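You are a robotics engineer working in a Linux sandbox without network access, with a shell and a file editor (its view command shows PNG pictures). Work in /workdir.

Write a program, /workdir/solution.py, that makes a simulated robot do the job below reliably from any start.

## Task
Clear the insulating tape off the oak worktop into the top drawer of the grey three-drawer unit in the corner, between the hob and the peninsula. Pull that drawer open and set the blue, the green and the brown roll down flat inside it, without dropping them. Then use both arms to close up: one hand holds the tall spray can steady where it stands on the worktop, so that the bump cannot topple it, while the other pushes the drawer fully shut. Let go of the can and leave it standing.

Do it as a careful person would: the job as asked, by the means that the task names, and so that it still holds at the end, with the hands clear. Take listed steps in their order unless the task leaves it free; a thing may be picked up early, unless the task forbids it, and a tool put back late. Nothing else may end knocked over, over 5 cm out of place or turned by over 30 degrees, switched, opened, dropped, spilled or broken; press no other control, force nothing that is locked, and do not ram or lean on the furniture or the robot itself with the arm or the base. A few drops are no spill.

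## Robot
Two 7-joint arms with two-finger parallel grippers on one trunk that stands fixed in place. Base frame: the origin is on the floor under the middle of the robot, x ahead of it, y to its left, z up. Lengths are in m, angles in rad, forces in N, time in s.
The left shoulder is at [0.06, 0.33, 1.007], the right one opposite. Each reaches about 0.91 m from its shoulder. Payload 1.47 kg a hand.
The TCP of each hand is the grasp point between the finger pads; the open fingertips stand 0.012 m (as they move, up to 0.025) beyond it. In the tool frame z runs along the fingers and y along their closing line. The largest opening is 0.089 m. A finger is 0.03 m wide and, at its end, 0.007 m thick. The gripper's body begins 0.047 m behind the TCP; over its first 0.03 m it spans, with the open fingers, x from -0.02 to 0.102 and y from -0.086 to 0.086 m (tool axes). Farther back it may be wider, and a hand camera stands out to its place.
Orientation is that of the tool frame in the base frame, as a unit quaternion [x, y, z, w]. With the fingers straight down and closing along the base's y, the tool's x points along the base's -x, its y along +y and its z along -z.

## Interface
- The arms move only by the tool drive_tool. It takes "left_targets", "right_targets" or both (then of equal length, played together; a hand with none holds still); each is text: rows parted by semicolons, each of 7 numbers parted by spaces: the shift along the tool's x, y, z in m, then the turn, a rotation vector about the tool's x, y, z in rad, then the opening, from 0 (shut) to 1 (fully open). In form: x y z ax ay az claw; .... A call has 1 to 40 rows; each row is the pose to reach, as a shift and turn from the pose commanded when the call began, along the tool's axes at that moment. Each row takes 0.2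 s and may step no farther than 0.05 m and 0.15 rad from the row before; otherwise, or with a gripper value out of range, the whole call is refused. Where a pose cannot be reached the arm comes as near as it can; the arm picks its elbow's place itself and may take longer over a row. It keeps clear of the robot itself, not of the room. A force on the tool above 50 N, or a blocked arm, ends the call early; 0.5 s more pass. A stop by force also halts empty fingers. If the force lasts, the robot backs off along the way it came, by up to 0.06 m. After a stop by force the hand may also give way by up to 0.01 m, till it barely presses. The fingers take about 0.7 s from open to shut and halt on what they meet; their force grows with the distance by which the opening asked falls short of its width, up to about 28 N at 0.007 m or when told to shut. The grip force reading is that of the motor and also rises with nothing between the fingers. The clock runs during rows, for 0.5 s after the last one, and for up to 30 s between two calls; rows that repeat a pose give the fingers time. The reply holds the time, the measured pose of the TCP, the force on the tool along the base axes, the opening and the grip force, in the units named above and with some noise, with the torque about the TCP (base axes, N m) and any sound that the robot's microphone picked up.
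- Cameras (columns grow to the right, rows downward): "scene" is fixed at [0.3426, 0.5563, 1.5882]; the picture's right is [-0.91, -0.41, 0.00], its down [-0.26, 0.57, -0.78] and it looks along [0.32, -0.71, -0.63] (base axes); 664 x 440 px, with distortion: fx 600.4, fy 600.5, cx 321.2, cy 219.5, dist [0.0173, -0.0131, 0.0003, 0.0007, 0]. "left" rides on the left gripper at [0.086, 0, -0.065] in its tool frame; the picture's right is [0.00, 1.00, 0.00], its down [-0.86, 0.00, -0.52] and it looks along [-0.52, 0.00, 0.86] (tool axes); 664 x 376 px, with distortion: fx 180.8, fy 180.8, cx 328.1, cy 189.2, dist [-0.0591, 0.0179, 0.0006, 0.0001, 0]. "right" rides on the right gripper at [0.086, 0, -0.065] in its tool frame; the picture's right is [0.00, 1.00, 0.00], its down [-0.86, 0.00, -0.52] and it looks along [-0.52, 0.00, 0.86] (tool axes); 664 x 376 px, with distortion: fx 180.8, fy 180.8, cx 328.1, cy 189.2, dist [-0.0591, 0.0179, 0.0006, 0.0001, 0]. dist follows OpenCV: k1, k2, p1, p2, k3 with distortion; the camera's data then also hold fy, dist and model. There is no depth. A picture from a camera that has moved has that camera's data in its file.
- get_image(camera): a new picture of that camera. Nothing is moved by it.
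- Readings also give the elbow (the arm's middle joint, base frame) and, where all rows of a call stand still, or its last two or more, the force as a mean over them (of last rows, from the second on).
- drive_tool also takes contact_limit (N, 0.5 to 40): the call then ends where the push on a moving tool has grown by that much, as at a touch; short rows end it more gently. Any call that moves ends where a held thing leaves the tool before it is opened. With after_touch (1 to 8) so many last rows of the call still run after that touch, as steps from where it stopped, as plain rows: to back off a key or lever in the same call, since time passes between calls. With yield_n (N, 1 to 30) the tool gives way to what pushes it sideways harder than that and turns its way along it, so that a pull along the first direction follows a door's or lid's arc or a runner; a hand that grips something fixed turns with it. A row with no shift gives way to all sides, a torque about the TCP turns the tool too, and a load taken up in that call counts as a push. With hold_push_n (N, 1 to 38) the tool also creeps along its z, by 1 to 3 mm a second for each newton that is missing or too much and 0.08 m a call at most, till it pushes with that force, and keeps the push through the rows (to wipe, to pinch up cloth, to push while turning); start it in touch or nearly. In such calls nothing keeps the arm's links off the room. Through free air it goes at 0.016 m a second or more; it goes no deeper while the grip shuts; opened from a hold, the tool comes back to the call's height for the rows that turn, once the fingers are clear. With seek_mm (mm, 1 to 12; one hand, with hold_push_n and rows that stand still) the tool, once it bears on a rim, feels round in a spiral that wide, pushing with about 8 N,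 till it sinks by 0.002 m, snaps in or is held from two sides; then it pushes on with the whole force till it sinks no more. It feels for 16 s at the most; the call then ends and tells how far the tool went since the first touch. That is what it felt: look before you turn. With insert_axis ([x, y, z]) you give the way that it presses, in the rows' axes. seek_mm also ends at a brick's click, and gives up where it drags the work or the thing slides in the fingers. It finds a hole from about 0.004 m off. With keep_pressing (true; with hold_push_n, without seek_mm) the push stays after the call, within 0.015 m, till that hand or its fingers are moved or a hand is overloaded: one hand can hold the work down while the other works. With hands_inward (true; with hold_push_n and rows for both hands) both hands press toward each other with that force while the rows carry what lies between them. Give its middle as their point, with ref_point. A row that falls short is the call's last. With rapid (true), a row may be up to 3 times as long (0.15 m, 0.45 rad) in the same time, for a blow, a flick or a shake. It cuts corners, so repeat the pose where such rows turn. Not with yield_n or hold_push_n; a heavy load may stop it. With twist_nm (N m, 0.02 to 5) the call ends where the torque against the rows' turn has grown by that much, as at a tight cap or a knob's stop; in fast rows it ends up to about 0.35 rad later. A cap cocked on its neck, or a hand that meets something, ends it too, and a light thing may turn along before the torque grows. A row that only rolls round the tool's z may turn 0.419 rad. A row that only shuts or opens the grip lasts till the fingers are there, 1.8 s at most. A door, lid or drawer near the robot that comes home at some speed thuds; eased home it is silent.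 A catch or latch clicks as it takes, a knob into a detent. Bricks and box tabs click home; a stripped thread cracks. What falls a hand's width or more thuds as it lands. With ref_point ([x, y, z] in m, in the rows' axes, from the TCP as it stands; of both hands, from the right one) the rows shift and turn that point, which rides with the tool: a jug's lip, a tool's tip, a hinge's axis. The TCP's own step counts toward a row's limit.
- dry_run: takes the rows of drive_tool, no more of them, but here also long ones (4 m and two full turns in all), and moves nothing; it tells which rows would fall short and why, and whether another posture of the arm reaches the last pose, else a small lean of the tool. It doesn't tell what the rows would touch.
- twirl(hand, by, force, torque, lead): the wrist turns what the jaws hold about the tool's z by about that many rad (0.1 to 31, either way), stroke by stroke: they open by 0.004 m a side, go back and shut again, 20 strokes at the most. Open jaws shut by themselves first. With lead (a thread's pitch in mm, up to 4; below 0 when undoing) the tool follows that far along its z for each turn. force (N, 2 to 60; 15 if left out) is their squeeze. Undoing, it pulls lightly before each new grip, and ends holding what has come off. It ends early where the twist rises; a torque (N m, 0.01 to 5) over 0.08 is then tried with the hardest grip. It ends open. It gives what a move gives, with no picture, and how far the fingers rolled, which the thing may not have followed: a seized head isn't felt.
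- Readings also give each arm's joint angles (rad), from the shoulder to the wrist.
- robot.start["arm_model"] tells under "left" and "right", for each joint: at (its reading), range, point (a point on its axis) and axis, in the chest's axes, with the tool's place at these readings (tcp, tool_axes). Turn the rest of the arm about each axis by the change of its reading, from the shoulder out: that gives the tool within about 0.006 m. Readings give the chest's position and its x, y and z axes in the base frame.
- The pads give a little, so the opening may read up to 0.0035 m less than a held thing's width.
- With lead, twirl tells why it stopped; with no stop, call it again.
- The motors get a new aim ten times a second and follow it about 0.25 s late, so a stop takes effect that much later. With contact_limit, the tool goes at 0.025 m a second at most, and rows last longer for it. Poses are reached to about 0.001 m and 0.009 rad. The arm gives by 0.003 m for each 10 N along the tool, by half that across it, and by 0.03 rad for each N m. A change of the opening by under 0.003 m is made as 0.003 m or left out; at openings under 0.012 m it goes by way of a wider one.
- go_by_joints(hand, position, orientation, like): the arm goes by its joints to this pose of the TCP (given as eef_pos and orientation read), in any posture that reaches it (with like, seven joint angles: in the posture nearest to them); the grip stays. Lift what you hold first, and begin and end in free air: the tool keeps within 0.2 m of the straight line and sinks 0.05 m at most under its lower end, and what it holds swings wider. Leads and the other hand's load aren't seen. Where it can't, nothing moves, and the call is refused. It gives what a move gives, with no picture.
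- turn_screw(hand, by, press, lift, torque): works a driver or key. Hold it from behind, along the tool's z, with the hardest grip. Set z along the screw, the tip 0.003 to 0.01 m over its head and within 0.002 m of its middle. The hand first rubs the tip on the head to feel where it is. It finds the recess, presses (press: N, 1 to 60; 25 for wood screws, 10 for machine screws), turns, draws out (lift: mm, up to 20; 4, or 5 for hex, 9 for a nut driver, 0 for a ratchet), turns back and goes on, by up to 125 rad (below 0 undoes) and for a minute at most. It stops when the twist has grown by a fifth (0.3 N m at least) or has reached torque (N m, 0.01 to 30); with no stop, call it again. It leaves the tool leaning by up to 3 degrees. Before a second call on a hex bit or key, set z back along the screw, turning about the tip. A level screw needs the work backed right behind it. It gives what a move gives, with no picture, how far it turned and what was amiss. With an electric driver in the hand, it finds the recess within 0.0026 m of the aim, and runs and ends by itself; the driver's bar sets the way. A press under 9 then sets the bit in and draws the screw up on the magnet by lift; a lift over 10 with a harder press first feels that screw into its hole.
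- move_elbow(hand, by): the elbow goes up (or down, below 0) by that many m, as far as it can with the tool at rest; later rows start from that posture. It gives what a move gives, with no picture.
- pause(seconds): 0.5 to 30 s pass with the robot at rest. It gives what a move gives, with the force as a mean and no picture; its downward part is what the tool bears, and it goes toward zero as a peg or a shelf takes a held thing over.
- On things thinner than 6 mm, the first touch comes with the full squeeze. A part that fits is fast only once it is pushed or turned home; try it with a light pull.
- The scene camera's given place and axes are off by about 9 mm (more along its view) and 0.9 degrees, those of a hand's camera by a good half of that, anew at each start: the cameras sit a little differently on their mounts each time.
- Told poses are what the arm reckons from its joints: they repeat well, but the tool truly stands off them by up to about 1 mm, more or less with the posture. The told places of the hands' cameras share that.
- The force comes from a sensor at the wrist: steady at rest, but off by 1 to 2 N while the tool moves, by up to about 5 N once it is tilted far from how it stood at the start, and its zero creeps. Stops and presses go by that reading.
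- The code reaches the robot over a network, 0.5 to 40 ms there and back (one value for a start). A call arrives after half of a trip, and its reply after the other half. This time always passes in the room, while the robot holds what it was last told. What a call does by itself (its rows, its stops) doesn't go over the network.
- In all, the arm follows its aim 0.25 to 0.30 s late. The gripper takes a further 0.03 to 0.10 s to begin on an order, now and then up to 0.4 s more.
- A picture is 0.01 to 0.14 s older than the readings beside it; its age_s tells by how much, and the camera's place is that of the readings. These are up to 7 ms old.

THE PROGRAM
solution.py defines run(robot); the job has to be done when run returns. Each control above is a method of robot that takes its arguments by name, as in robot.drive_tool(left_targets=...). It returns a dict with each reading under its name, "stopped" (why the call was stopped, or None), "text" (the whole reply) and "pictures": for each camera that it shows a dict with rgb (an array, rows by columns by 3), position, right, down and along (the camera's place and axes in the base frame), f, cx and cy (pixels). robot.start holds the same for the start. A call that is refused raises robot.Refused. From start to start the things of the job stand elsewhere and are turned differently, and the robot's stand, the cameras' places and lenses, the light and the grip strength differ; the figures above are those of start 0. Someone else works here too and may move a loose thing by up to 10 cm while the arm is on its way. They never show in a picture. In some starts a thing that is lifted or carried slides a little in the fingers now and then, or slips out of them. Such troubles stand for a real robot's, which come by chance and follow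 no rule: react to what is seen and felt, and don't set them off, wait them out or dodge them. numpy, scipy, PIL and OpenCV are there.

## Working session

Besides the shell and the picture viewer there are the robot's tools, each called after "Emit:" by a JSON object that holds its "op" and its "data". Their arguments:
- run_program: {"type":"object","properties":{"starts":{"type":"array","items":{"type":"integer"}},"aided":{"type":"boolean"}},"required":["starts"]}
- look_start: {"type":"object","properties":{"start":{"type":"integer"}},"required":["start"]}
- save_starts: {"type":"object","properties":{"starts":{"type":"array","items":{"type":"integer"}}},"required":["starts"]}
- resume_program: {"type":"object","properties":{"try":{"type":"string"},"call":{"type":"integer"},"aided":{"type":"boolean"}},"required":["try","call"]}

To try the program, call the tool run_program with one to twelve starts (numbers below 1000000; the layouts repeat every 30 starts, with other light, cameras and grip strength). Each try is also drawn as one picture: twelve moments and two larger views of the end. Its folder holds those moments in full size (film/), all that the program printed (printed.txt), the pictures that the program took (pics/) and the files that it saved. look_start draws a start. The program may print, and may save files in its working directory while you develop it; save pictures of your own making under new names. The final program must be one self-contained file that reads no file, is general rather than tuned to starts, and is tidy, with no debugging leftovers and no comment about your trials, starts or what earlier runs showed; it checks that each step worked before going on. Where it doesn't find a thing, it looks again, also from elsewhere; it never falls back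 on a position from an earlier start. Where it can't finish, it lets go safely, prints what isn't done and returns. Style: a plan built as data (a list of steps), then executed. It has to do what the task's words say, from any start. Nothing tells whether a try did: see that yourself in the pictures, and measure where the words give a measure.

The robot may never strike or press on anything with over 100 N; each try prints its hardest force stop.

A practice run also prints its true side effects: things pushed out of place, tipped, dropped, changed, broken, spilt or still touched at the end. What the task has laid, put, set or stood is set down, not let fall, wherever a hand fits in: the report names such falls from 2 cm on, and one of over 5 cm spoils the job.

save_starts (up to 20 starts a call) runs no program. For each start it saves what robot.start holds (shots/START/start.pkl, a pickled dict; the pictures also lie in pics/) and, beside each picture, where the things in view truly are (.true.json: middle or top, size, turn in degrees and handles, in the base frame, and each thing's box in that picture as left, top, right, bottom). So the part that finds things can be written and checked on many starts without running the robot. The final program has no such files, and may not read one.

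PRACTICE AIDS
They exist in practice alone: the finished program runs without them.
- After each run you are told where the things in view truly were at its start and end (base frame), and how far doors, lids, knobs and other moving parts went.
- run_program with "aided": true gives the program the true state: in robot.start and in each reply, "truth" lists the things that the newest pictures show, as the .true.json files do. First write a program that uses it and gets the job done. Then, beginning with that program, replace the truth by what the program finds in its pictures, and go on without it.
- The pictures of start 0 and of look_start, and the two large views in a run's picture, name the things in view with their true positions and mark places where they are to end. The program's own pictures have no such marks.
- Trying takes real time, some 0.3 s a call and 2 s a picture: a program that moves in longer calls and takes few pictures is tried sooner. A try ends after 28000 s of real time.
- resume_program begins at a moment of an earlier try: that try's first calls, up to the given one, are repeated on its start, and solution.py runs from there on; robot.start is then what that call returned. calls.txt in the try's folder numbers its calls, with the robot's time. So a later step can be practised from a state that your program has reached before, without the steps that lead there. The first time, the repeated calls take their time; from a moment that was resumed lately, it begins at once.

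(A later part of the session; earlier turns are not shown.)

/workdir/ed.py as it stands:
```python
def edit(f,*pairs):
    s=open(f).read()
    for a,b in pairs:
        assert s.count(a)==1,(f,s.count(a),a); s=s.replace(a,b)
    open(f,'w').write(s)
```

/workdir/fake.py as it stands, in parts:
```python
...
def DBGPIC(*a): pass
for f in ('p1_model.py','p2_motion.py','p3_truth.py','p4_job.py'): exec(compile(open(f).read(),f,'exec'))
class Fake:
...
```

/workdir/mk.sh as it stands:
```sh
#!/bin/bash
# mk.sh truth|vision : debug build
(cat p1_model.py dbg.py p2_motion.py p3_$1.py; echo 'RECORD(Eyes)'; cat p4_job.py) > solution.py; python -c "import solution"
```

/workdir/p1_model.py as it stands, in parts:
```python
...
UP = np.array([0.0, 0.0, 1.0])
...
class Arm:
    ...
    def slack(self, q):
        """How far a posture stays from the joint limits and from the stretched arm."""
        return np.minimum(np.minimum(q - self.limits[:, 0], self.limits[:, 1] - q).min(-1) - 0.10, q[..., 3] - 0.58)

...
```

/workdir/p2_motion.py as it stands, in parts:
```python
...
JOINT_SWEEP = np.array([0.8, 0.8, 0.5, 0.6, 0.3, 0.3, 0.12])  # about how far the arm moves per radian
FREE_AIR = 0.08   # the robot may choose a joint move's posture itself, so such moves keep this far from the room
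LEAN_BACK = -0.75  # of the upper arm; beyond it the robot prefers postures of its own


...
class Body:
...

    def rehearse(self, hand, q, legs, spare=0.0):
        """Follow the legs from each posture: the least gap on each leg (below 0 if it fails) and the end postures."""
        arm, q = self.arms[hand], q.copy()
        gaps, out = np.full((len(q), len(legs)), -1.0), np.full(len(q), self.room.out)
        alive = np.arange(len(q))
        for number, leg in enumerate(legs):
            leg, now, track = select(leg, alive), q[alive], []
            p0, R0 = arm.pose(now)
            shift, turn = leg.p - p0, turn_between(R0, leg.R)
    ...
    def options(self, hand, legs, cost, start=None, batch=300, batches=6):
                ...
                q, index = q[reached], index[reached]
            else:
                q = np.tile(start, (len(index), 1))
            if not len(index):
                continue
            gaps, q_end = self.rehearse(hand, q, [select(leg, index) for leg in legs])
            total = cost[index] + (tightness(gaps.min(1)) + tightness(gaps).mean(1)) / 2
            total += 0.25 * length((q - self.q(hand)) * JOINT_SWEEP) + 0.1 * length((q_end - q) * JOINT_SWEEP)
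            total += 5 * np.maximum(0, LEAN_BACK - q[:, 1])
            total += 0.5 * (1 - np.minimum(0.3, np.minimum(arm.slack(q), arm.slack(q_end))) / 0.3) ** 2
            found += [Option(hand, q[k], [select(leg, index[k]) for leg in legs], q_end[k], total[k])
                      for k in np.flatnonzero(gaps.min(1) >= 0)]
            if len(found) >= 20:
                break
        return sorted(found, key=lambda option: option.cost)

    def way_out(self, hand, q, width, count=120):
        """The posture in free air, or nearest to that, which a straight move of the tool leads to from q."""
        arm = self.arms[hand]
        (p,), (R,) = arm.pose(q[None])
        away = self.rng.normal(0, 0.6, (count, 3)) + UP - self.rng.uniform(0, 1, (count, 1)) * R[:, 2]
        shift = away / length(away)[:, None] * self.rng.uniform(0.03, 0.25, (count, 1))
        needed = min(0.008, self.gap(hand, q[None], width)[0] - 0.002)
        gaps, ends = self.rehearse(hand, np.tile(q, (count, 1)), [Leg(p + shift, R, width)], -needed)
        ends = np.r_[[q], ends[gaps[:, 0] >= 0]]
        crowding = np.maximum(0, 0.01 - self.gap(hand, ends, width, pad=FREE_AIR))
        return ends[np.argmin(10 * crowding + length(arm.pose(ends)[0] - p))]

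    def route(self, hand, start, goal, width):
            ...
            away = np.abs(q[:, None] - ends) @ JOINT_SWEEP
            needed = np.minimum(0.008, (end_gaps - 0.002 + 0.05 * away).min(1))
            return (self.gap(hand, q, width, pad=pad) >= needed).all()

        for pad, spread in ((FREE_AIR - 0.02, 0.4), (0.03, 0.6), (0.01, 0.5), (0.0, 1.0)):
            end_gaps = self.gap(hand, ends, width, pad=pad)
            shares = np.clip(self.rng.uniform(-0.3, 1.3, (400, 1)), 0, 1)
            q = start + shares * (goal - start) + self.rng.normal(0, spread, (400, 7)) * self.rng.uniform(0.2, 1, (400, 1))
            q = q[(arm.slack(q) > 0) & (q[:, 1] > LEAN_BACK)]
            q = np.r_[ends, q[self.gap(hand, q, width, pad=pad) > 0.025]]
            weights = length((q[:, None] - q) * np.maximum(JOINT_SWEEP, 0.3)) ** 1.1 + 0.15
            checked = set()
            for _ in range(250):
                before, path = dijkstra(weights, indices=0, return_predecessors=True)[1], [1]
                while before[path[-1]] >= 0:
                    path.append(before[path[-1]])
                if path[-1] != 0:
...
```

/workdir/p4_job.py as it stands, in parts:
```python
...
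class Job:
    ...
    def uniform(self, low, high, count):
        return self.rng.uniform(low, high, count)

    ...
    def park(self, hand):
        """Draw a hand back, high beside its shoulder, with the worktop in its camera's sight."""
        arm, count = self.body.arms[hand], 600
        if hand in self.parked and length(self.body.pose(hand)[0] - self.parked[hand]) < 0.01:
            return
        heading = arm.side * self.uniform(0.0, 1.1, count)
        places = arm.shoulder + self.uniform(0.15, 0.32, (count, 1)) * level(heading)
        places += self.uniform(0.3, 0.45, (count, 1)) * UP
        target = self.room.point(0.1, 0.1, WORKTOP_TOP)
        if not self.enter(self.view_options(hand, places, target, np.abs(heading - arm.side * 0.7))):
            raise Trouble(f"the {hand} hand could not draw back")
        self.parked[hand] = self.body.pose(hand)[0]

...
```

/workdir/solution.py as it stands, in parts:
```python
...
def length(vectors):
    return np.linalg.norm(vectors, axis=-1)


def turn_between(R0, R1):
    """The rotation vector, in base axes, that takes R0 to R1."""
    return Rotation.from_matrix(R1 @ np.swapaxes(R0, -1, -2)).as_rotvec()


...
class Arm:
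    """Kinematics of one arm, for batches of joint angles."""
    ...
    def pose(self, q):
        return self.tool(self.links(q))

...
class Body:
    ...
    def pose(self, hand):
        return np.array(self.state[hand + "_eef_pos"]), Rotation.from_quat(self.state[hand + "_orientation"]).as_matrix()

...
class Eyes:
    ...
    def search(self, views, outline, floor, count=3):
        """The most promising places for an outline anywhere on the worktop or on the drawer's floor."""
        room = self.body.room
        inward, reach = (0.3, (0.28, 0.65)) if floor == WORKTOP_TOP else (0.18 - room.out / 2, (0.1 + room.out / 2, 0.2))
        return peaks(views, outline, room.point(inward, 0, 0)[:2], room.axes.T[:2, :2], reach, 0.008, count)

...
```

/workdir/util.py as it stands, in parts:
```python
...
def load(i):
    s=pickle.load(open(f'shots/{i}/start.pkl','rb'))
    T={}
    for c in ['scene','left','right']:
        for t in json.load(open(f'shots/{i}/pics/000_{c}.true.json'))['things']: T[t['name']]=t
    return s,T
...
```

```bash
cd /workdir && cat > t_hop2.py <<'EOF'
import re,glob,pickle,numpy as np,sys
import solution as S
np.set_printoptions(precision=2,suppress=True,linewidth=200)
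rows=[]
for d in sorted(glob.glob('runs/01[4-8]_*')):
    st=pickle.load(open(d+'/start.pkl','rb'))
    arms={h:S.Arm(st,h) for h in S.HANDS}
    q={h[0]:np.array(st[h+'_joint angles']) for h in S.HANDS}
    L=open(d+'/trace.txt').read().split('\n')
    for i,l in enumerate(L):
        m=re.search(r'\] ([lr]) t.* q(\[.*?\])',l)
        if m: q[m[1]]=np.array(eval(m[2]))
        m=re.search(r'hop (left|right) like (\[.*?\])',l)
        if not m: continue
        h,g=m[1],np.array(eval(m[2])); a=arms[h]
        dev=None
        for l2 in L[i+1:i+3]:
            if 'refused' in l2: dev=9; break
            m2=re.search(r' q(\[.*?\])',l2)
            if m2: dev=np.abs(np.array(eval(m2[1]))-g).max(); break
        if dev is None: continue
        path=np.linspace(q[h[0]],g,21); p,R=a.pose(path)
        rows.append(dict(dev=dev,h=h,q0=q[h[0]].copy(),g=g,p=p,R=R,other=q['l' if h=='right' else 'r'].copy(),d=d))
pickle.dump(rows,open('v/hops2.pkl','wb'))
def show(r):
    p,R=r['p'],r['R']
    bow=S.length(p-np.linspace(p[0],p[-1],21)).max()
    print(f"{r['dev']:.2f}",r['h'][0],r['q0'],r['g'],p[0],p[-1],f"bow {bow:.3f} rise {p[:,2].max()-max(p[0,2],p[-1,2]):.3f} turn {S.length(S.turn_between(R[0],R[-1])):.2f}", R[0][:,2])
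for r in sorted(rows,key=lambda r:-r['dev'])[:16]: show(r)
print()
f=np.array([-0.56,-0.84,1.81,0.96,1.83])
for r in sorted([r for r in rows if r['dev']<0.4],key=lambda r:np.abs(r['g'][1:6]-f).max())[:16]: show(r)
EOF
python t_hop2.py
```

```text
9.00 l [ 0.77 -0.08  0.11  1.37  0.01  1.85 -2.26] [ 0.04 -0.5  -0.93  1.75  0.99  1.94 -1.37] [0.32 0.01 1.23] [0.33 0.48 1.34] bow 0.077 rise 0.000 turn 2.45 [ 0. -0. -1.]
9.00 r [ 0.65 -0.1  -0.75  1.4   0.64  2.15 -2.05] [ 0.61 -0.19 -1.67  1.48  1.25  2.43 -1.86] [ 0.39 -0.23  1.26] [ 0.32 -0.49  1.35] bow 0.025 rise 0.000 turn 0.97 [-0.31  0.59 -0.75]
9.00 r [ 0.65 -0.1  -0.75  1.4   0.64  2.15 -2.05] [ 0.25  0.01 -1.43  1.56  1.45  2.54 -1.84] [ 0.39 -0.23  1.26] [ 0.34 -0.47  1.35] bow 0.028 rise 0.000 turn 1.03 [-0.31  0.59 -0.75]
9.00 r [ 0.65 -0.1  -0.75  1.4   0.64  2.15 -2.05] [-0.2  -0.5  -0.81  1.85  1.09  2.1  -1.2 ] [ 0.39 -0.23  1.26] [ 0.29 -0.45  1.34] bow 0.028 rise 0.000 turn 1.45 [-0.31  0.59 -0.75]
9.00 r [-0.19  0.33  0.78  2.78  0.19 -0.19  1.58] [-0.45  0.46  0.99  2.98 -0.1  -1.    2.67] [ 0.37 -0.09  0.74] [ 0.38 -0.06  0.86] bow 0.018 rise 0.000 turn 1.16 [ 0.16  0.32 -0.93]
9.00 r [ 0.62  0.14 -0.25  1.75 -1.06  1.39 -0.03] [ 0.56 -0.13 -0.02  2.53 -2.42  1.52 -0.1 ] [ 0.62 -0.32  1.12] [ 0.57 -0.21  1.16] bow 0.058 rise 0.005 turn 1.51 [ 0.34 -0.81 -0.48]
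3.82 l [ 0.62 -0.55 -1.24  1.46  0.74  1.93 -1.79] [ 0.4  -0.27 -0.77  1.85  1.38  1.47 -2.08] [0.35 0.51 1.34] [0.53 0.32 1.34] bow 0.032 rise 0.027 turn 0.36 [ 0.39 -0.85 -0.35]
3.49 l [ 0.74 -0.18 -0.11  1.48 -0.02  1.85 -2.52] [-0.03 -0.56 -0.84  1.81  0.96  1.83 -1.33] [0.37 0.11 1.23] [0.33 0.48 1.34] bow 0.053 rise 0.000 turn 2.52 [ 0.  0. -1.]
3.15 l [ 1.7  -0.47 -1.42  1.44 -1.72 -1.2   1.07] [ 1.45 -0.21 -1.11  1.8  -1.   -1.18  0.7 ] [0.41 0.18 1.49] [0.41 0.07 1.5 ] bow 0.029 rise 0.012 turn 0.31 [ 0.12 -0.93  0.36]
0.96 r [ 0.79 -0.1  -0.79  1.4   0.59  2.08 -2.  ] [ 0.74 -0.25 -1.72  1.42  1.17  2.41 -1.84] [ 0.4  -0.21  1.25] [ 0.31 -0.49  1.35] bow 0.027 rise 0.000 turn 0.96 [-0.3   0.54 -0.78]
0.95 l [ 0.91 -0.26 -0.27  1.54 -0.07  1.86 -2.51] [-0.03 -0.51 -0.86  1.75  0.94  1.89 -1.35] [0.37 0.14 1.23] [0.33 0.48 1.34] bow 0.053 rise 0.000 turn 2.49 [-0.  0. -1.]
0.85 l [ 0.33 -0.33 -0.4   1.63 -0.02  2.06 -0.51] [ 0.31 -0.65 -1.03  1.75  0.83  1.84 -1.7 ] [0.35 0.37 1.2 ] [0.32 0.48 1.33] bow 0.036 rise 0.000 turn 1.68 [-0.23 -0.12 -0.96]
0.70 l [ 1.09 -0.28 -0.4   1.56 -0.11  1.84 -2.46] [ 0.09 -0.67 -0.91  1.82  0.69  1.83 -1.63] [0.37 0.13 1.22] [0.3 0.5 1.3] bow 0.054 rise 0.000 turn 2.22 [-0. -0. -1.]
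0.53 l [ 0.28 -0.32 -0.33  1.6   0.47  1.92 -1.8 ] [-0.22 -0.55 -0.76  1.82  0.94  2.   -1.34] [0.38 0.25 1.26] [0.29 0.47 1.33] bow 0.023 rise 0.000 turn 1.22 [-0.08 -0.52 -0.85]
0.48 l [ 0.59 -0.14  0.05  1.49  0.01  1.79 -2.5 ] [ 0.01 -0.55 -0.88  1.8   0.98  1.86 -1.35] [0.38 0.09 1.21] [0.33 0.48 1.34] bow 0.055 rise 0.000 turn 2.50 [ 0.  0. -1.]
0.45 l [ 0.85 -0.24 -0.21  1.57 -0.05  1.81 -2.51] [-0.03 -0.56 -0.84  1.81  0.96  1.83 -1.33] [0.37 0.13 1.21] [0.33 0.48 1.34] bow 0.054 rise 0.000 turn 2.51 [-0. -0. -1.]

0.01 l [ 0.43  0.03  0.15  1.51 -0.01  1.6  -2.56] [-0.03 -0.56 -0.84  1.81  0.96  1.83 -1.33] [0.46 0.07 1.14] [0.33 0.48 1.34] bow 0.058 rise 0.000 turn 2.52 [ 0. -0. -1.]
0.01 l [ 0.84 -0.23 -0.19  1.59 -0.04  1.78 -2.5 ] [-0.03 -0.56 -0.84  1.81  0.96  1.83 -1.33] [0.37 0.12 1.2 ] [0.33 0.48 1.34] bow 0.056 rise 0.000 turn 2.52 [-0. -0. -1.]
0.01 l [ 0.62 -0.2   0.04  1.76  0.01  1.58 -2.48] [-0.03 -0.56 -0.84  1.8   0.96  1.83 -1.33] [0.38 0.08 1.14] [0.33 0.48 1.34] bow 0.064 rise 0.000 turn 2.52 [ 0.  0. -1.]
0.02 l [ 0.83 -0.12 -0.09  1.8  -0.01  1.47 -2.41] [-0.02 -0.56 -0.85  1.81  0.96  1.83 -1.33] [0.39 0.04 1.1 ] [0.33 0.48 1.34] bow 0.078 rise 0.000 turn 2.51 [ 0. -0. -1.]
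0.01 l [ 0.62 -0.12  0.1   1.79  0.01  1.47 -2.43] [-0.03 -0.55 -0.84  1.8   0.96  1.83 -1.33] [0.39 0.04 1.1 ] [0.33 0.48 1.34] bow 0.076 rise 0.000 turn 2.52 [ 0.  0. -1.]
0.02 l [ 0.53 -0.12  0.14  1.56  0.02  1.71 -2.47] [-0.02 -0.55 -0.85  1.8   0.96  1.84 -1.34] [0.39 0.06 1.18] [0.33 0.48 1.34] bow 0.061 rise 0.000 turn 2.51 [-0.  0. -1.]
0.01 l [-0.61 -0.33 -0.59  1.76  0.97  2.15 -1.89] [-0.06 -0.56 -0.82  1.81  0.94  1.81 -1.32] [0.3 0.5 1.3] [0.33 0.48 1.34] bow 0.005 rise 0.000 turn 0.35 [ 0.52 -0.76 -0.39]
0.05 l [ 0.76 -0.22  0.08  1.68  0.02  1.68 -2.3 ] [-0.   -0.55 -0.86  1.81  0.98  1.85 -1.34] [0.32 0.03 1.17] [0.33 0.48 1.34] bow 0.078 rise 0.000 turn 2.50 [-0.  0. -1.]
0.05 l [ 0.8  -0.19 -0.13  1.64 -0.02  1.69 -2.47] [ 0.   -0.55 -0.87  1.8   0.98  1.85 -1.34] [0.38 0.09 1.17] [0.33 0.48 1.34] bow 0.060 rise 0.000 turn 2.50 [-0. -0. -1.]
0.05 l [ 0.72 -0.16 -0.02  1.83 -0.    1.47 -2.44] [ 0.   -0.55 -0.87  1.81  0.98  1.85 -1.34] [0.39 0.05 1.1 ] [0.33 0.48 1.34] bow 0.073 rise 0.000 turn 2.50 [-0.  0. -1.]
0.05 l [ 0.58 -0.14  0.07  1.57  0.01  1.72 -2.48] [ 0.   -0.55 -0.87  1.8   0.98  1.85 -1.34] [0.39 0.07 1.18] [0.33 0.48 1.34] bow 0.058 rise 0.000 turn 2.50 [ 0. -0. -1.]
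0.05 l [ 0.83 -0.11 -0.09  1.79 -0.01  1.47 -2.4 ] [ 0.   -0.55 -0.87  1.8   0.98  1.86 -1.34] [0.39 0.03 1.1 ] [0.33 0.48 1.34] bow 0.077 rise 0.000 turn 2.50 [-0.  0. -1.]
0.03 l [ 0.99 -0.36 -0.31  1.91 -0.11  1.58 -2.46] [-0.03 -0.51 -0.86  1.75  0.94  1.89 -1.35] [0.37 0.13 1.13] [0.33 0.48 1.34] bow 0.061 rise 0.000 turn 2.49 [-0.  0. -1.]
0.02 l [ 0.63 -0.18  0.03  1.69  0.01  1.64 -2.48] [-0.02 -0.51 -0.87  1.75  0.94  1.9  -1.35] [0.38 0.08 1.16] [0.33 0.48 1.34] bow 0.063 rise 0.000 turn 2.48 [ 0. -0. -1.]
0.06 l [ 0.67 -0.15  0.18  1.52  0.03  1.76 -2.29] [ 0.03 -0.5  -0.92  1.76  0.99  1.93 -1.36] [0.32 0.02 1.2 ] [0.33 0.48 1.34] bow 0.077 rise 0.000 turn 2.46 [ 0. -0. -1.]
0.10 l [ 0.67 -0.01  0.07  1.44  0.    1.72 -2.4 ] [-0.1  -0.62 -0.8   1.83  0.88  1.93 -1.3 ] [0.39 0.02 1.18] [0.29 0.46 1.33] bow 0.076 rise 0.000 turn 2.49 [-0. -0. -1.]
```

```bash
cd /workdir && python - <<'EOF'
import pickle, numpy as np, solution as S
np.set_printoptions(precision=2,suppress=True,linewidth=200)
rows=pickle.load(open('v/hops2.pkl','rb'))
low=np.array([min(r['p'][0,2],r['p'][-1,2]) for r in rows]); size=np.array([np.abs(r['g']-r['q0']).max() for r in rows]); dev=np.array([r['dev'] for r in rows])
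for lo,hi in [(0,1.1),(1.1,1.19),(1.19,1.23),(1.23,1.28),(1.28,2)]:
    m=(low>=lo)&(low<hi)
    print(lo,hi,[f"{(m&(size>=a)&(size<b)&(dev>0.4)).sum()}/{(m&(size>=a)&(size<b)).sum()}" for a,b in [(0,.3),(.3,.45),(.45,.6),(.6,.8),(.8,1.2),(1.2,2)]])
def show(r):
    p,R=r['p'],r['R']
    print(f"{r['dev']:.2f}",r['h'][0],r['q0'],r['g'],p[0],p[-1],R[0][:,2],R[-1][:,2])
for r,l,s in zip(rows,low,size):
    if l>1.23 and s>0.6 and r['dev']<0.4 : show(r)
EOF
```

```text
0 1.1 ['0/28', '0/44', '0/85', '0/179', '1/466', '0/134']
1.1 1.19 ['0/1', '0/3', '0/15', '0/30', '0/120', '1/54']
1.19 1.23 ['0/0', '0/1', '0/11', '0/16', '7/60', '0/34']
1.23 1.28 ['0/0', '0/2', '1/15', '0/16', '4/30', '0/6']
1.28 2 ['0/1', '0/2', '0/6', '2/16', '0/8', '0/1']
0.09 r [ 0.69 -0.1  -0.75  1.45  0.62  2.08 -2.02] [ 0.61 -0.19 -1.67  1.47  1.23  2.42 -1.86] [ 0.41 -0.22  1.24] [ 0.32 -0.49  1.35] [-0.31  0.58 -0.75] [ 0.23  0.96 -0.16]
0.10 l [-1.18 -0.4   0.22  1.67  0.52  1.74 -0.72] [-1.47 -0.6  -0.21  1.65  0.99  2.19 -1.57] [0.37 0.53 1.26] [0.21 0.48 1.38] [ 0.39 -0.16 -0.91] [ 0.78 -0.23 -0.59]
0.02 l [-0.26 -0.54 -0.1   1.45  0.07  1.76  1.53] [-0.51 -0.52 -0.12  1.77  0.58  1.63  0.4 ] [0.34 0.43 1.37] [0.4  0.42 1.29] [ 0.46  0.05 -0.89] [ 0.51 -0.37 -0.78]
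0.02 l [-0.53 -0.51 -0.12  1.77  0.59  1.63  0.39] [-0.77 -0.49 -0.14  2.09  1.09  1.5  -0.74] [0.4  0.43 1.29] [0.43 0.48 1.26] [ 0.51 -0.37 -0.77] [ 0.75 -0.53 -0.4 ]
0.02 r [ 0.36 -0.07 -0.72  1.86  1.64  1.53 -1.02] [-0.05 -0.31 -0.99  1.82  1.01  2.21 -1.83] [ 0.59 -0.28  1.3 ] [ 0.31 -0.47  1.28] [0.4  0.91 0.1 ] [ 0.31  0.93 -0.19]
0.05 r [ 1.   -0.03 -0.52  1.29  0.04  1.64 -1.35] [ 0.62  0.43 -0.41  0.88  0.31  1.41 -0.32] [ 0.48 -0.1   1.26] [ 0.66 -0.07  1.24] [ 0.18  0.16 -0.97] [ 0.38  0.25 -0.89]
0.02 l [-0.   -0.6  -0.89  1.81  0.74  1.88 -1.68] [ 0.15  0.13 -0.47  1.21  0.42  1.5  -0.89] [0.3  0.5  1.29] [0.61 0.39 1.25] [ 0.52 -0.76 -0.39] [ 0.38 -0.25 -0.89]
0.09 r [-0.08 -0.57 -0.82  1.57  0.68  1.96 -1.46] [-0.2  -0.04  0.17  1.24  0.29  1.52 -0.82] [ 0.27 -0.51  1.35] [ 0.56 -0.27  1.31] [ 0.58  0.63 -0.52] [ 0.39  0.27 -0.88]
0.01 r [ 0.1  -0.46 -1.    1.62  0.76  1.92 -1.78] [ 0.33 -0.39 -0.67  1.82  1.11  1.24 -1.83] [ 0.32 -0.53  1.31] [ 0.52 -0.36  1.35] [ 0.53  0.72 -0.44] [ 0.61  0.77 -0.19]
0.03 r [ 0.32 -0.39 -0.66  1.82  1.1   1.24 -1.83] [ 0.56 -0.32 -0.34  2.03  1.46  0.56 -1.88] [ 0.53 -0.36  1.35] [ 0.59 -0.16  1.29] [ 0.61  0.77 -0.2 ] [ 0.68  0.72 -0.13]
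0.02 l [ 0.07 -0.3  -0.42  2.    1.45  1.47 -1.88] [ 0.01 -0.52 -0.91  1.61  0.79  1.97 -1.32] [0.52 0.28 1.31] [0.29 0.5  1.35] [ 0.4  -0.92 -0.01] [ 0.54 -0.73 -0.41]
0.01 r [-0.22  0.17 -1.18  1.39  1.52  2.76 -1.94] [-0.19 -0.45 -0.84  1.79  1.08  2.17 -1.23] [ 0.31 -0.49  1.35] [ 0.28 -0.46  1.34] [ 0.18  0.97 -0.18] [ 0.39  0.9  -0.18]
0.02 l [-1.27 -0.67  0.22  1.45  0.57  1.96  1.09] [-0.98 -0.53  0.44  1.75  0.49  1.65 -0.21] [0.31 0.41 1.37] [0.43 0.37 1.24] [ 0.47  0.07 -0.88] [ 0.31 -0.12 -0.94]
0.09 r [ 0.75 -0.16 -0.79  1.48  0.6   2.06 -2.03] [ 0.74 -0.25 -1.72  1.44  1.19  2.42 -1.84] [ 0.4  -0.22  1.25] [ 0.31 -0.49  1.35] [-0.29  0.6  -0.75] [ 0.16  0.98 -0.15]
0.08 l [-0.96 -0.21  0.18  1.57  0.55  1.61 -0.82] [-1.23 -0.36 -0.14  1.57  0.93  1.98 -1.67] [0.46 0.53 1.25] [0.3  0.55 1.35] [ 0.44 -0.25 -0.86] [ 0.71 -0.34 -0.62]
0.10 l [-0.04 -0.55 -0.84  1.81  0.97  1.84 -1.34] [ 0.33  0.02 -0.87  1.76  1.7   1.4  -1.75] [0.33 0.48 1.34] [0.63 0.4  1.31] [ 0.56 -0.8  -0.22] [ 0.67 -0.74  0.08]
0.02 l [ 0.32  0.   -0.85  1.78  1.69  1.42 -1.87] [-0.09 -0.44 -0.89  1.74  0.95  1.98 -1.48] [0.62 0.39 1.31] [0.32 0.5  1.32] [ 0.64 -0.76  0.08] [ 0.52 -0.8  -0.29]
0.10 l [-1.15 -0.37  0.21  1.64  0.49  1.74 -0.69] [-1.47 -0.6  -0.21  1.65  1.    2.19 -1.57] [0.38 0.53 1.26] [0.21 0.48 1.38] [ 0.38 -0.16 -0.91] [ 0.78 -0.23 -0.59]
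0.02 l [-0.25 -0.54 -0.11  1.45  0.07  1.76  1.54] [-0.45 -0.43 -0.09  1.68  0.51  1.63  0.58] [0.34 0.43 1.37] [0.42 0.41 1.29] [ 0.46  0.04 -0.88] [ 0.45 -0.34 -0.83]
0.03 l [-0.43 -0.44 -0.1   1.68  0.5   1.62  0.58] [-0.64 -0.33 -0.08  1.92  0.95  1.49 -0.38] [0.42 0.41 1.3 ] [0.48 0.44 1.24] [ 0.46 -0.33 -0.82] [ 0.59 -0.58 -0.56]
0.02 r [ 0.35 -0.08 -0.7   1.87  1.64  1.52 -1.03] [-0.05 -0.32 -0.99  1.82  1.01  2.21 -1.83] [ 0.58 -0.28  1.3 ] [ 0.31 -0.47  1.28] [0.4  0.91 0.11] [ 0.31  0.93 -0.19]
0.09 r [ 0.79 -0.11 -0.8   1.5   0.62  2.02 -2.  ] [ 0.67 -0.21 -1.69  1.48  1.24  2.43 -1.85] [ 0.41 -0.2   1.23] [ 0.31 -0.49  1.35] [-0.32  0.59 -0.75] [ 0.18  0.97 -0.13]
0.02 l [-0.81 -0.33  0.29  1.53  0.09  1.54  0.77] [-0.79 -0.51  0.17  1.39  0.15  1.82  1.59] [0.44 0.5  1.29] [0.34 0.45 1.37] [ 0.33  0.19 -0.93] [ 0.38  0.19 -0.91]
0.03 l [-0.31 -0.45 -0.59  1.3   0.41  1.99 -2.22] [-0.6  -0.27 -0.64  1.92  1.32  1.68 -2.42] [0.26 0.53 1.38] [0.38 0.62 1.3 ] [ 0.55 -0.24 -0.8 ] [ 0.88 -0.46 -0.08]
0.03 r [ 0.65 -0.1  -0.75  1.4   0.64  2.15 -2.05] [-0.41 -0.35 -0.78  1.64  1.07  2.37 -1.16] [ 0.39 -0.23  1.26] [ 0.25 -0.46  1.35] [-0.31  0.59 -0.75] [ 0.39  0.87 -0.3 ]
0.03 l [-1.01 -0.19  0.22  1.48  0.44  1.73 -0.88] [-0.78 -0.29 -0.42  1.46  0.83  2.02 -2.02] [0.43 0.53 1.26] [0.31 0.54 1.35] [ 0.34 -0.2  -0.92] [ 0.63 -0.45 -0.64]
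0.09 l [-1.18 -0.36  0.24  1.57  0.49  1.8  -0.68] [-1.47 -0.6  -0.21  1.65  0.99  2.19 -1.57] [0.37 0.52 1.27] [0.21 0.48 1.38] [ 0.36 -0.15 -0.92] [ 0.78 -0.23 -0.59]
0.04 l [ 0.52  0.16 -1.12  1.21  0.65  1.99 -0.53] [-0.01 -0.24 -1.17  1.48  0.94  2.21 -1.8 ] [0.5  0.4  1.24] [0.3  0.54 1.32] [ 0.09 -0.46 -0.88] [ 0.49 -0.76 -0.42]
0.06 r [-0.17 -0.68 -0.78  2.01  0.86  1.8  -1.89] [ 0.14  0.07 -0.64  1.43  0.74  1.45 -1.23] [ 0.3  -0.47  1.29] [ 0.6  -0.43  1.23] [ 0.58  0.77 -0.26] [ 0.46  0.48 -0.75]
0.01 l [ 0.03 -0.26 -1.18  1.48  0.92  2.2  -1.8 ] [ 0.   -0.28 -0.75  2.09  1.47  1.64 -2.17] [0.29 0.54 1.32] [0.49 0.44 1.27] [ 0.49 -0.76 -0.42] [ 0.59 -0.8   0.11]
0.01 l [-0.42 -0.   -0.19  1.85  1.53  1.62 -2.21] [-0.47 -0.12 -0.73  1.59  1.03  2.31 -2.06] [0.58 0.39 1.25] [0.32 0.51 1.29] [ 0.52 -0.85 -0.03] [ 0.39 -0.84 -0.38]
0.05 r [ 0.82 -0.04 -0.27  1.24 -0.13  1.71 -1.18] [ 0.4   0.46 -0.04  0.77 -0.03  1.51  0.06] [ 0.47 -0.12  1.28] [ 0.66 -0.11  1.24] [ 0.25  0.02 -0.97] [ 0.39  0.09 -0.92]
0.09 l [-0.35 -0.01 -0.16  1.46  0.75  2.17 -0.6 ] [-0.94 -0.16 -0.34  1.6   1.11  2.29 -1.7 ] [0.43 0.34 1.23] [0.32 0.51 1.32] [-0.15 -0.73 -0.67] [ 0.49 -0.79 -0.38]
0.03 l [ 0.08 -0.12 -0.7   1.92  1.51  1.62 -1.91] [-0.33 -0.31 -0.86  1.65  0.93  2.23 -1.44] [0.55 0.39 1.28] [0.28 0.51 1.31] [ 0.53 -0.85  0.03] [ 0.47 -0.79 -0.39]
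0.02 l [-0.   -0.52 -0.87  1.75  0.92  1.88 -1.34] [ 0.33 -0.2  -0.81  1.43  0.67  1.7  -0.42] [0.33 0.48 1.34] [0.48 0.41 1.31] [ 0.53 -0.8  -0.29] [ 0.4  -0.6  -0.69]
0.01 l [ 0.31 -0.18 -0.8   1.42  0.68  1.72 -0.42] [ 0.67  0.12 -0.74  1.11  0.41  1.53  0.51] [0.48 0.41 1.31] [0.6  0.25 1.3 ] [ 0.39 -0.6  -0.69] [ 0.39 -0.3  -0.87]
0.04 l [ 0.6  -0.26 -0.96  1.6   0.55  1.74 -0.99] [ 0.39 -0.58 -1.13  1.7   0.84  1.92 -1.82] [0.46 0.38 1.23] [0.33 0.49 1.32] [ 0.17 -0.67 -0.73] [ 0.38 -0.89 -0.24]
0.06 l [ 0.35 -0.54 -1.13  1.7   0.87  1.95 -1.84] [-0.04  0.16 -0.47  1.35  1.13  1.79 -1.85] [0.33 0.49 1.32] [0.58 0.33 1.27] [ 0.39 -0.89 -0.24] [ 0.25 -0.83 -0.5 ]
0.01 r [ 1.   -0.13 -0.74  1.31 -0.01  1.85 -1.13] [ 0.67  0.57 -0.8   0.6   0.45  1.89  0.16] [ 0.47 -0.25  1.25] [ 0.6  -0.14  1.23] [ 0.05  0.1  -0.99] [ 0.18  0.03 -0.98]
0.02 l [-0.11 -0.62 -0.8   1.83  0.88  1.93 -1.3 ] [-0.17 -0.39 -0.18  2.16  1.45  1.51 -1.85] [0.29 0.47 1.33] [0.49 0.24 1.27] [ 0.52 -0.8  -0.29] [ 0.37 -0.93 -0.06]
0.08 r [-0.05 -0.63 -0.79  1.63  0.62  1.92 -1.09] [ 0.16  0.02 -0.56  1.35  0.39  1.6  -0.77] [ 0.27 -0.5   1.34] [ 0.55 -0.43  1.23] [ 0.56  0.63 -0.53] [ 0.29  0.28 -0.91]
0.04 l [ 0.37 -0.55 -1.14  1.69  0.87  1.95 -1.84] [ 0.24  0.12 -0.92  1.52  1.47  1.77 -1.9 ] [0.33 0.49 1.32] [0.58 0.39 1.31] [ 0.38 -0.89 -0.23] [ 0.45 -0.87 -0.19]
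0.01 l [-1.26 -0.66  0.22  1.44  0.56  1.96  1.1 ] [-0.97 -0.52  0.44  1.75  0.48  1.65 -0.2 ] [0.31 0.41 1.37] [0.43 0.37 1.24] [ 0.46  0.07 -0.88] [ 0.3  -0.12 -0.94]
0.08 l [-0.98 -0.26 -0.28  1.71  1.23  2.23 -1.51] [-0.24 -0.03 -0.22  1.46  0.83  1.82 -0.88] [0.33 0.48 1.34] [0.51 0.34 1.26] [ 0.55 -0.79 -0.28] [ 0.18 -0.71 -0.68]
0.05 r [-0.06 -0.63 -0.78  1.63  0.62  1.92 -1.09] [ 0.29  0.01 -0.65  1.39  0.56  1.47 -0.77] [ 0.27 -0.5   1.34] [ 0.58 -0.39  1.25] [ 0.56  0.63 -0.54] [ 0.41  0.4  -0.82]
0.05 r [ 0.45 -0.5  -0.26  1.96 -0.56  1.13 -1.  ] [ 0.27 -0.73 -0.94  1.73  0.56  1.75 -1.27] [ 0.51 -0.36  1.24] [ 0.31 -0.52  1.31] [ 0.57 -0.27 -0.78] [ 0.55  0.72 -0.43]
0.01 l [ 0.   -0.52  0.19  1.74 -0.26  1.98  1.63] [-0.13 -0.64 -0.2   1.45  0.08  1.86  1.02] [0.32 0.33 1.24] [0.29 0.42 1.38] [-0.02  0.33 -0.94] [ 0.47 -0.05 -0.88]
0.10 r [ 0.75 -0.17 -0.79  1.47  0.6   2.07 -2.03] [ 0.74 -0.25 -1.72  1.44  1.19  2.42 -1.84] [ 0.39 -0.23  1.26] [ 0.31 -0.49  1.35] [-0.29  0.6  -0.75] [ 0.16  0.98 -0.15]
0.01 r [ 0.96 -0.01 -0.5   1.33  0.04  1.55 -1.16] [ 0.62  0.5  -0.45  0.84  0.31  1.31  0.07] [ 0.51 -0.1   1.24] [ 0.69 -0.07  1.23] [ 0.22  0.16 -0.96] [ 0.45  0.22 -0.86]
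0.09 l [-0.95 -0.28 -0.35  1.92  1.04  2.19 -1.84] [-0.51  0.07 -0.15  1.79  1.58  1.46 -2.08] [0.31 0.5  1.25] [0.62 0.46 1.24] [ 0.53 -0.79 -0.29] [ 0.7  -0.71 -0.03]
0.04 l [ 0.06 -0.65 -0.9   1.82  0.71  1.85 -1.65] [ 0.4  -0.04 -0.75  1.36  0.66  1.58 -0.91] [0.3  0.49 1.3 ] [0.56 0.36 1.29] [ 0.51 -0.77 -0.38] [ 0.39 -0.53 -0.75]
0.01 r [-0.11 -0.66 -0.74  1.69  0.63  1.85 -1.06] [ 0.09  0.03 -0.36  1.32  0.31  1.4  -0.54] [ 0.27 -0.5   1.34] [ 0.6  -0.41  1.26] [ 0.61  0.6  -0.52] [ 0.44  0.18 -0.88]
0.06 r [ 0.91 -0.06 -0.53  1.31  0.05  1.71 -1.24] [ 0.72  0.5  -0.7   0.79  0.35  1.53 -0.1 ] [ 0.48 -0.16  1.25] [ 0.66 -0.12  1.24] [ 0.13  0.14 -0.98] [ 0.39  0.09 -0.92]
0.05 r [-0.29 -0.65 -0.7   1.99  0.84  1.73 -1.52] [-0.17  0.05 -0.32  1.4   0.68  1.45 -1.27] [ 0.31 -0.49  1.29] [ 0.59 -0.44  1.25] [ 0.67  0.66 -0.33] [ 0.47  0.45 -0.76]
0.03 l [ 1.11 -0.6  -1.5   1.2  -2.42 -1.66  2.05] [ 1.08  0.1  -1.16  1.18 -0.97 -0.47  1.08] [0.33 0.48 1.35] [0.57 0.16 1.63] [ 0.55 -0.8  -0.22] [ 0.78 -0.36  0.51]
0.01 l [ 1.07  0.1  -1.13  1.19 -0.96 -0.47  1.06] [ 1.06  0.45 -0.97  1.17 -0.23  0.13  0.58] [0.57 0.16 1.63] [0.73 0.06 1.44] [ 0.78 -0.37  0.51] [ 0.99 -0.12  0.02]
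0.06 l [ 0.83  0.09 -0.68  1.25  0.58  1.3  -1.17] [ 0.66 -0.61 -1.21  1.47  0.68  1.89 -1.74] [0.6  0.11 1.31] [0.35 0.5  1.34] [ 0.38 -0.55 -0.74] [ 0.39 -0.85 -0.36]
0.01 l [ 1.93 -0.74 -1.7   1.1  -2.44 -1.2   1.43] [ 1.69 -0.48 -1.41  1.45 -1.72 -1.19  1.07] [0.53 0.32 1.34] [0.41 0.18 1.49] [ 0.43 -0.9  -0.  ] [ 0.12 -0.92  0.36]
0.01 l [ 0.77 -0.55 -0.3   2.03  2.15  0.95 -2.37] [ 0.69 -0.33 -0.09  1.95  1.29  1.17 -1.5 ] [0.41 0.07 1.5 ] [ 0.34 -0.08  1.3 ] [ 0.19 -0.79  0.58] [-0.2  -0.95 -0.25]
0.03 r [ 0.93 -0.04 -0.58  1.34  0.17  1.67 -1.41] [ 0.82  0.53 -0.84  0.84  0.58  1.47 -0.41] [ 0.49 -0.13  1.24] [ 0.66 -0.07  1.24] [ 0.09  0.23 -0.97] [ 0.38  0.25 -0.89]
0.02 l [-0.01 -0.61 -0.88  1.81  0.74  1.88 -1.68] [ 0.13  0.01 -0.43  1.4   0.38  1.42 -0.86] [0.3 0.5 1.3] [0.59 0.4  1.24] [ 0.52 -0.76 -0.39] [ 0.39 -0.26 -0.88]
0.01 l [-0.11 -0.26 -0.29  1.97  1.38  1.56 -2.14] [-0.14 -0.55 -0.78  1.67  0.76  2.   -1.88] [0.51 0.28 1.29] [0.28 0.48 1.33] [ 0.36 -0.93 -0.12] [ 0.51 -0.72 -0.47]
0.02 r [ 0.61  0.71 -1.35  0.59  0.75  1.75  0.31] [ 0.17  0.11 -1.07  1.28  0.86  1.81 -0.82] [ 0.68 -0.27  1.26] [ 0.51 -0.53  1.27] [ 0.38 -0.15 -0.91] [ 0.47  0.48 -0.74]
0.02 r [ 0.15  0.11 -1.06  1.28  0.86  1.82 -0.82] [-0.26 -0.49 -0.8   1.98  0.96  1.87 -1.95] [ 0.5  -0.54  1.27] [ 0.32 -0.5   1.27] [ 0.47  0.48 -0.74] [ 0.59  0.77 -0.24]
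0.01 l [-0.04 -0.54 -0.84  1.8   0.97  1.84 -1.34] [ 0.09 -0.06 -0.35  1.34  0.41  1.62 -0.46] [0.33 0.48 1.34] [0.54 0.36 1.27] [ 0.56 -0.79 -0.23] [ 0.31 -0.35 -0.88]
0.04 l [ 0.09 -0.06 -0.36  1.34  0.41  1.62 -0.46] [ 0.21  0.42  0.14  0.88 -0.15  1.41  0.42] [0.54 0.36 1.27] [0.69 0.16 1.23] [ 0.32 -0.35 -0.88] [ 0.43 -0.05 -0.9 ]
0.04 l [-0.34 -0.45 -0.74  1.86  1.02  2.05 -1.81] [-0.16 -0.04 -0.37  1.79  1.66  1.34 -2.12] [0.3  0.48 1.31] [0.62 0.41 1.31] [ 0.52 -0.82 -0.25] [ 0.7  -0.72  0.05]
0.02 l [-0.13 -0.06 -0.37  1.87  1.63  1.29 -2.24] [-0.07 -0.49 -0.94  2.04  0.98  1.97 -2.08] [0.62 0.4  1.28] [0.32 0.47 1.25] [ 0.71 -0.71  0.01] [ 0.44 -0.89 -0.11]
0.08 l [ 0.09 -0.68 -0.9   1.82  0.69  1.82 -1.63] [ 0.42 -0.01 -0.79  1.34  0.67  1.55 -0.86] [0.3  0.49 1.3 ] [0.57 0.37 1.29] [ 0.52 -0.77 -0.38] [ 0.42 -0.51 -0.75]
0.05 r [-0.12 -0.66 -0.73  1.7   0.63  1.85 -1.06] [ 0.16  0.07 -0.51  1.27  0.43  1.43 -0.56] [ 0.27 -0.5   1.34] [ 0.61 -0.42  1.27] [ 0.61  0.6  -0.52] [ 0.46  0.24 -0.86]
0.08 r [ 0.88 -0.02 -0.51  1.25  0.06  1.72 -1.26] [ 0.73  0.5  -0.7   0.78  0.35  1.53 -0.08] [ 0.49 -0.15  1.26] [ 0.66 -0.11  1.24] [ 0.15  0.13 -0.98] [ 0.39  0.1  -0.92]
```

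```bash
cd /workdir && cp p2_motion.py old/p2_018.py && cp p4_job.py old/p4_018.py && python - <<'EOF'
from ed import edit
edit('p2_motion.py',
('''FREE_AIR = 0.08   # the robot may choose a joint move's posture itself, so such moves keep this far from the room
LEAN_BACK = -0.75  # of the upper arm; beyond it the robot prefers postures of its own
''','''FREE_AIR = 0.08  # the robot may choose a joint move's posture itself, so such moves keep this far from the room
LEAN_BACK, HIGHEST = -0.75, 1.29  # joint moves are kept within this lean of the upper arm and height of the tool
'''),
('''    def rehearse(self, hand, q, legs, spare=0.0):''','''    def excess(self, hand, q):
        """How far each posture lies outside the range that joint moves are kept in."""
        return np.maximum(0, LEAN_BACK - q[:, 1]) + 3 * np.maximum(0, self.arms[hand].pose(q)[0][:, 2] - HIGHEST)

    def rehearse(self, hand, q, legs, spare=0.0):'''),
('''            total += 5 * np.maximum(0, LEAN_BACK - q[:, 1])
''','''            total += 5 * self.excess(hand, q)
'''),
('''        return ends[np.argmin(10 * crowding + length(arm.pose(ends)[0] - p))]''',
'''        return ends[np.argmin(10 * crowding + length(arm.pose(ends)[0] - p) + self.excess(hand, ends))]'''),
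('''            q = q[(arm.slack(q) > 0) & (q[:, 1] > LEAN_BACK)]''','''            q = q[(arm.slack(q) > 0) & (self.excess(hand, q) == 0)]'''))
edit('p4_job.py',('''self.uniform(0.3, 0.45, (count, 1)) * UP''','''self.uniform(0.26, 0.4, (count, 1)) * UP'''))
EOF
./mk.sh vision; cat ff.sh; cat dig.sh; timeout 560 python fake.py - 1 3 21 2>&1 | tail -12
```

```text
#!/bin/bash
# ff.sh mode seed : all layouts on two processes
(python fake.py $1 $2 $(seq 0 2 29) > v/f1.txt 2>&1 & python fake.py $1 $2 $(seq 1 2 29) > v/f2.txt 2>&1; wait); cat v/f1.txt v/f2.txt | sed 's/ out 0.000//; s/can gap 0.0[01][0-9]  *//'
#!/bin/bash
# digest of traces of a run number
for d in runs/$1_*; do echo "== $d $(tail -1 $d/printed.txt | cut -c1-200)"; grep -E "HOP DEV|hop refused|entry failed|missed|blocked|not as planned|slipped|TEXT|route pad 0.0 |route pad 0.01" $d/trace.txt | cut -c1-140; grep -E "see_held.*-> True" $d/trace.txt | cut -c1-100;  grep -E "pushed" $d/trace.txt | grep -v "12 True" | cut -c1-100; done
3 Done. 28s calls 105 down 3 in 3 out 0.000 can gap 0.011 
21 Done. 27s calls 107 down 3 in 3 out 0.000 can gap 0.010 
```

```bash
cd /workdir && ./ff.sh - 2
```

```text
0 Done. 26s calls 112 down 3 in 3 
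2 Done. 33s calls 115 down 3 in 3 entry
4 Done. 18s calls 104 down 3 in 3 
6 Done. 22s calls 112 down 3 in 3 
8 Done. 22s calls 107 down 3 in 3 
10 Done. 27s calls 122 down 3 in 3 
12 Done. 24s calls 106 down 3 in 3 
14 Done. 23s calls 107 down 3 in 3 
16 Done. 18s calls 111 down 3 in 3 
18 Done. 21s calls 113 down 3 in 3 
20 Done. 19s calls 111 down 3 in 3 
22 Done. 42s calls 134 down 4 in 3 
24 Done. 16s calls 107 down 3 in 3 
26 Done. 21s calls 117 down 3 in 3 
28 Done. 20s calls 111 down 3 in 3 entry
1 Done. 28s calls 117 down 3 in 3 entry SHORT
3 Done. 30s calls 107 down 3 in 3 
5 Done. 49s calls 129 down 4 in 3 
7 Done. 18s calls 112 down 3 in 3 entry
9 Done. 22s calls 102 down 3 in 3 
11 Done. 25s calls 109 down 3 in 3 
13 Done. 22s calls 111 down 3 in 3 entry
15 Done. 17s calls 106 down 3 in 3 
17 Done. 21s calls 109 down 3 in 3 
19 Done. 17s calls 109 down 3 in 3 
21 Done. 17s calls 107 down 3 in 3 
23 Done. 17s calls 114 down 3 in 3 
25 Done. 16s calls 109 down 3 in 3 
27 Done. 20s calls 114 down 3 in 3 
29 Done. 19s calls 114 down 3 in 3 entry
```

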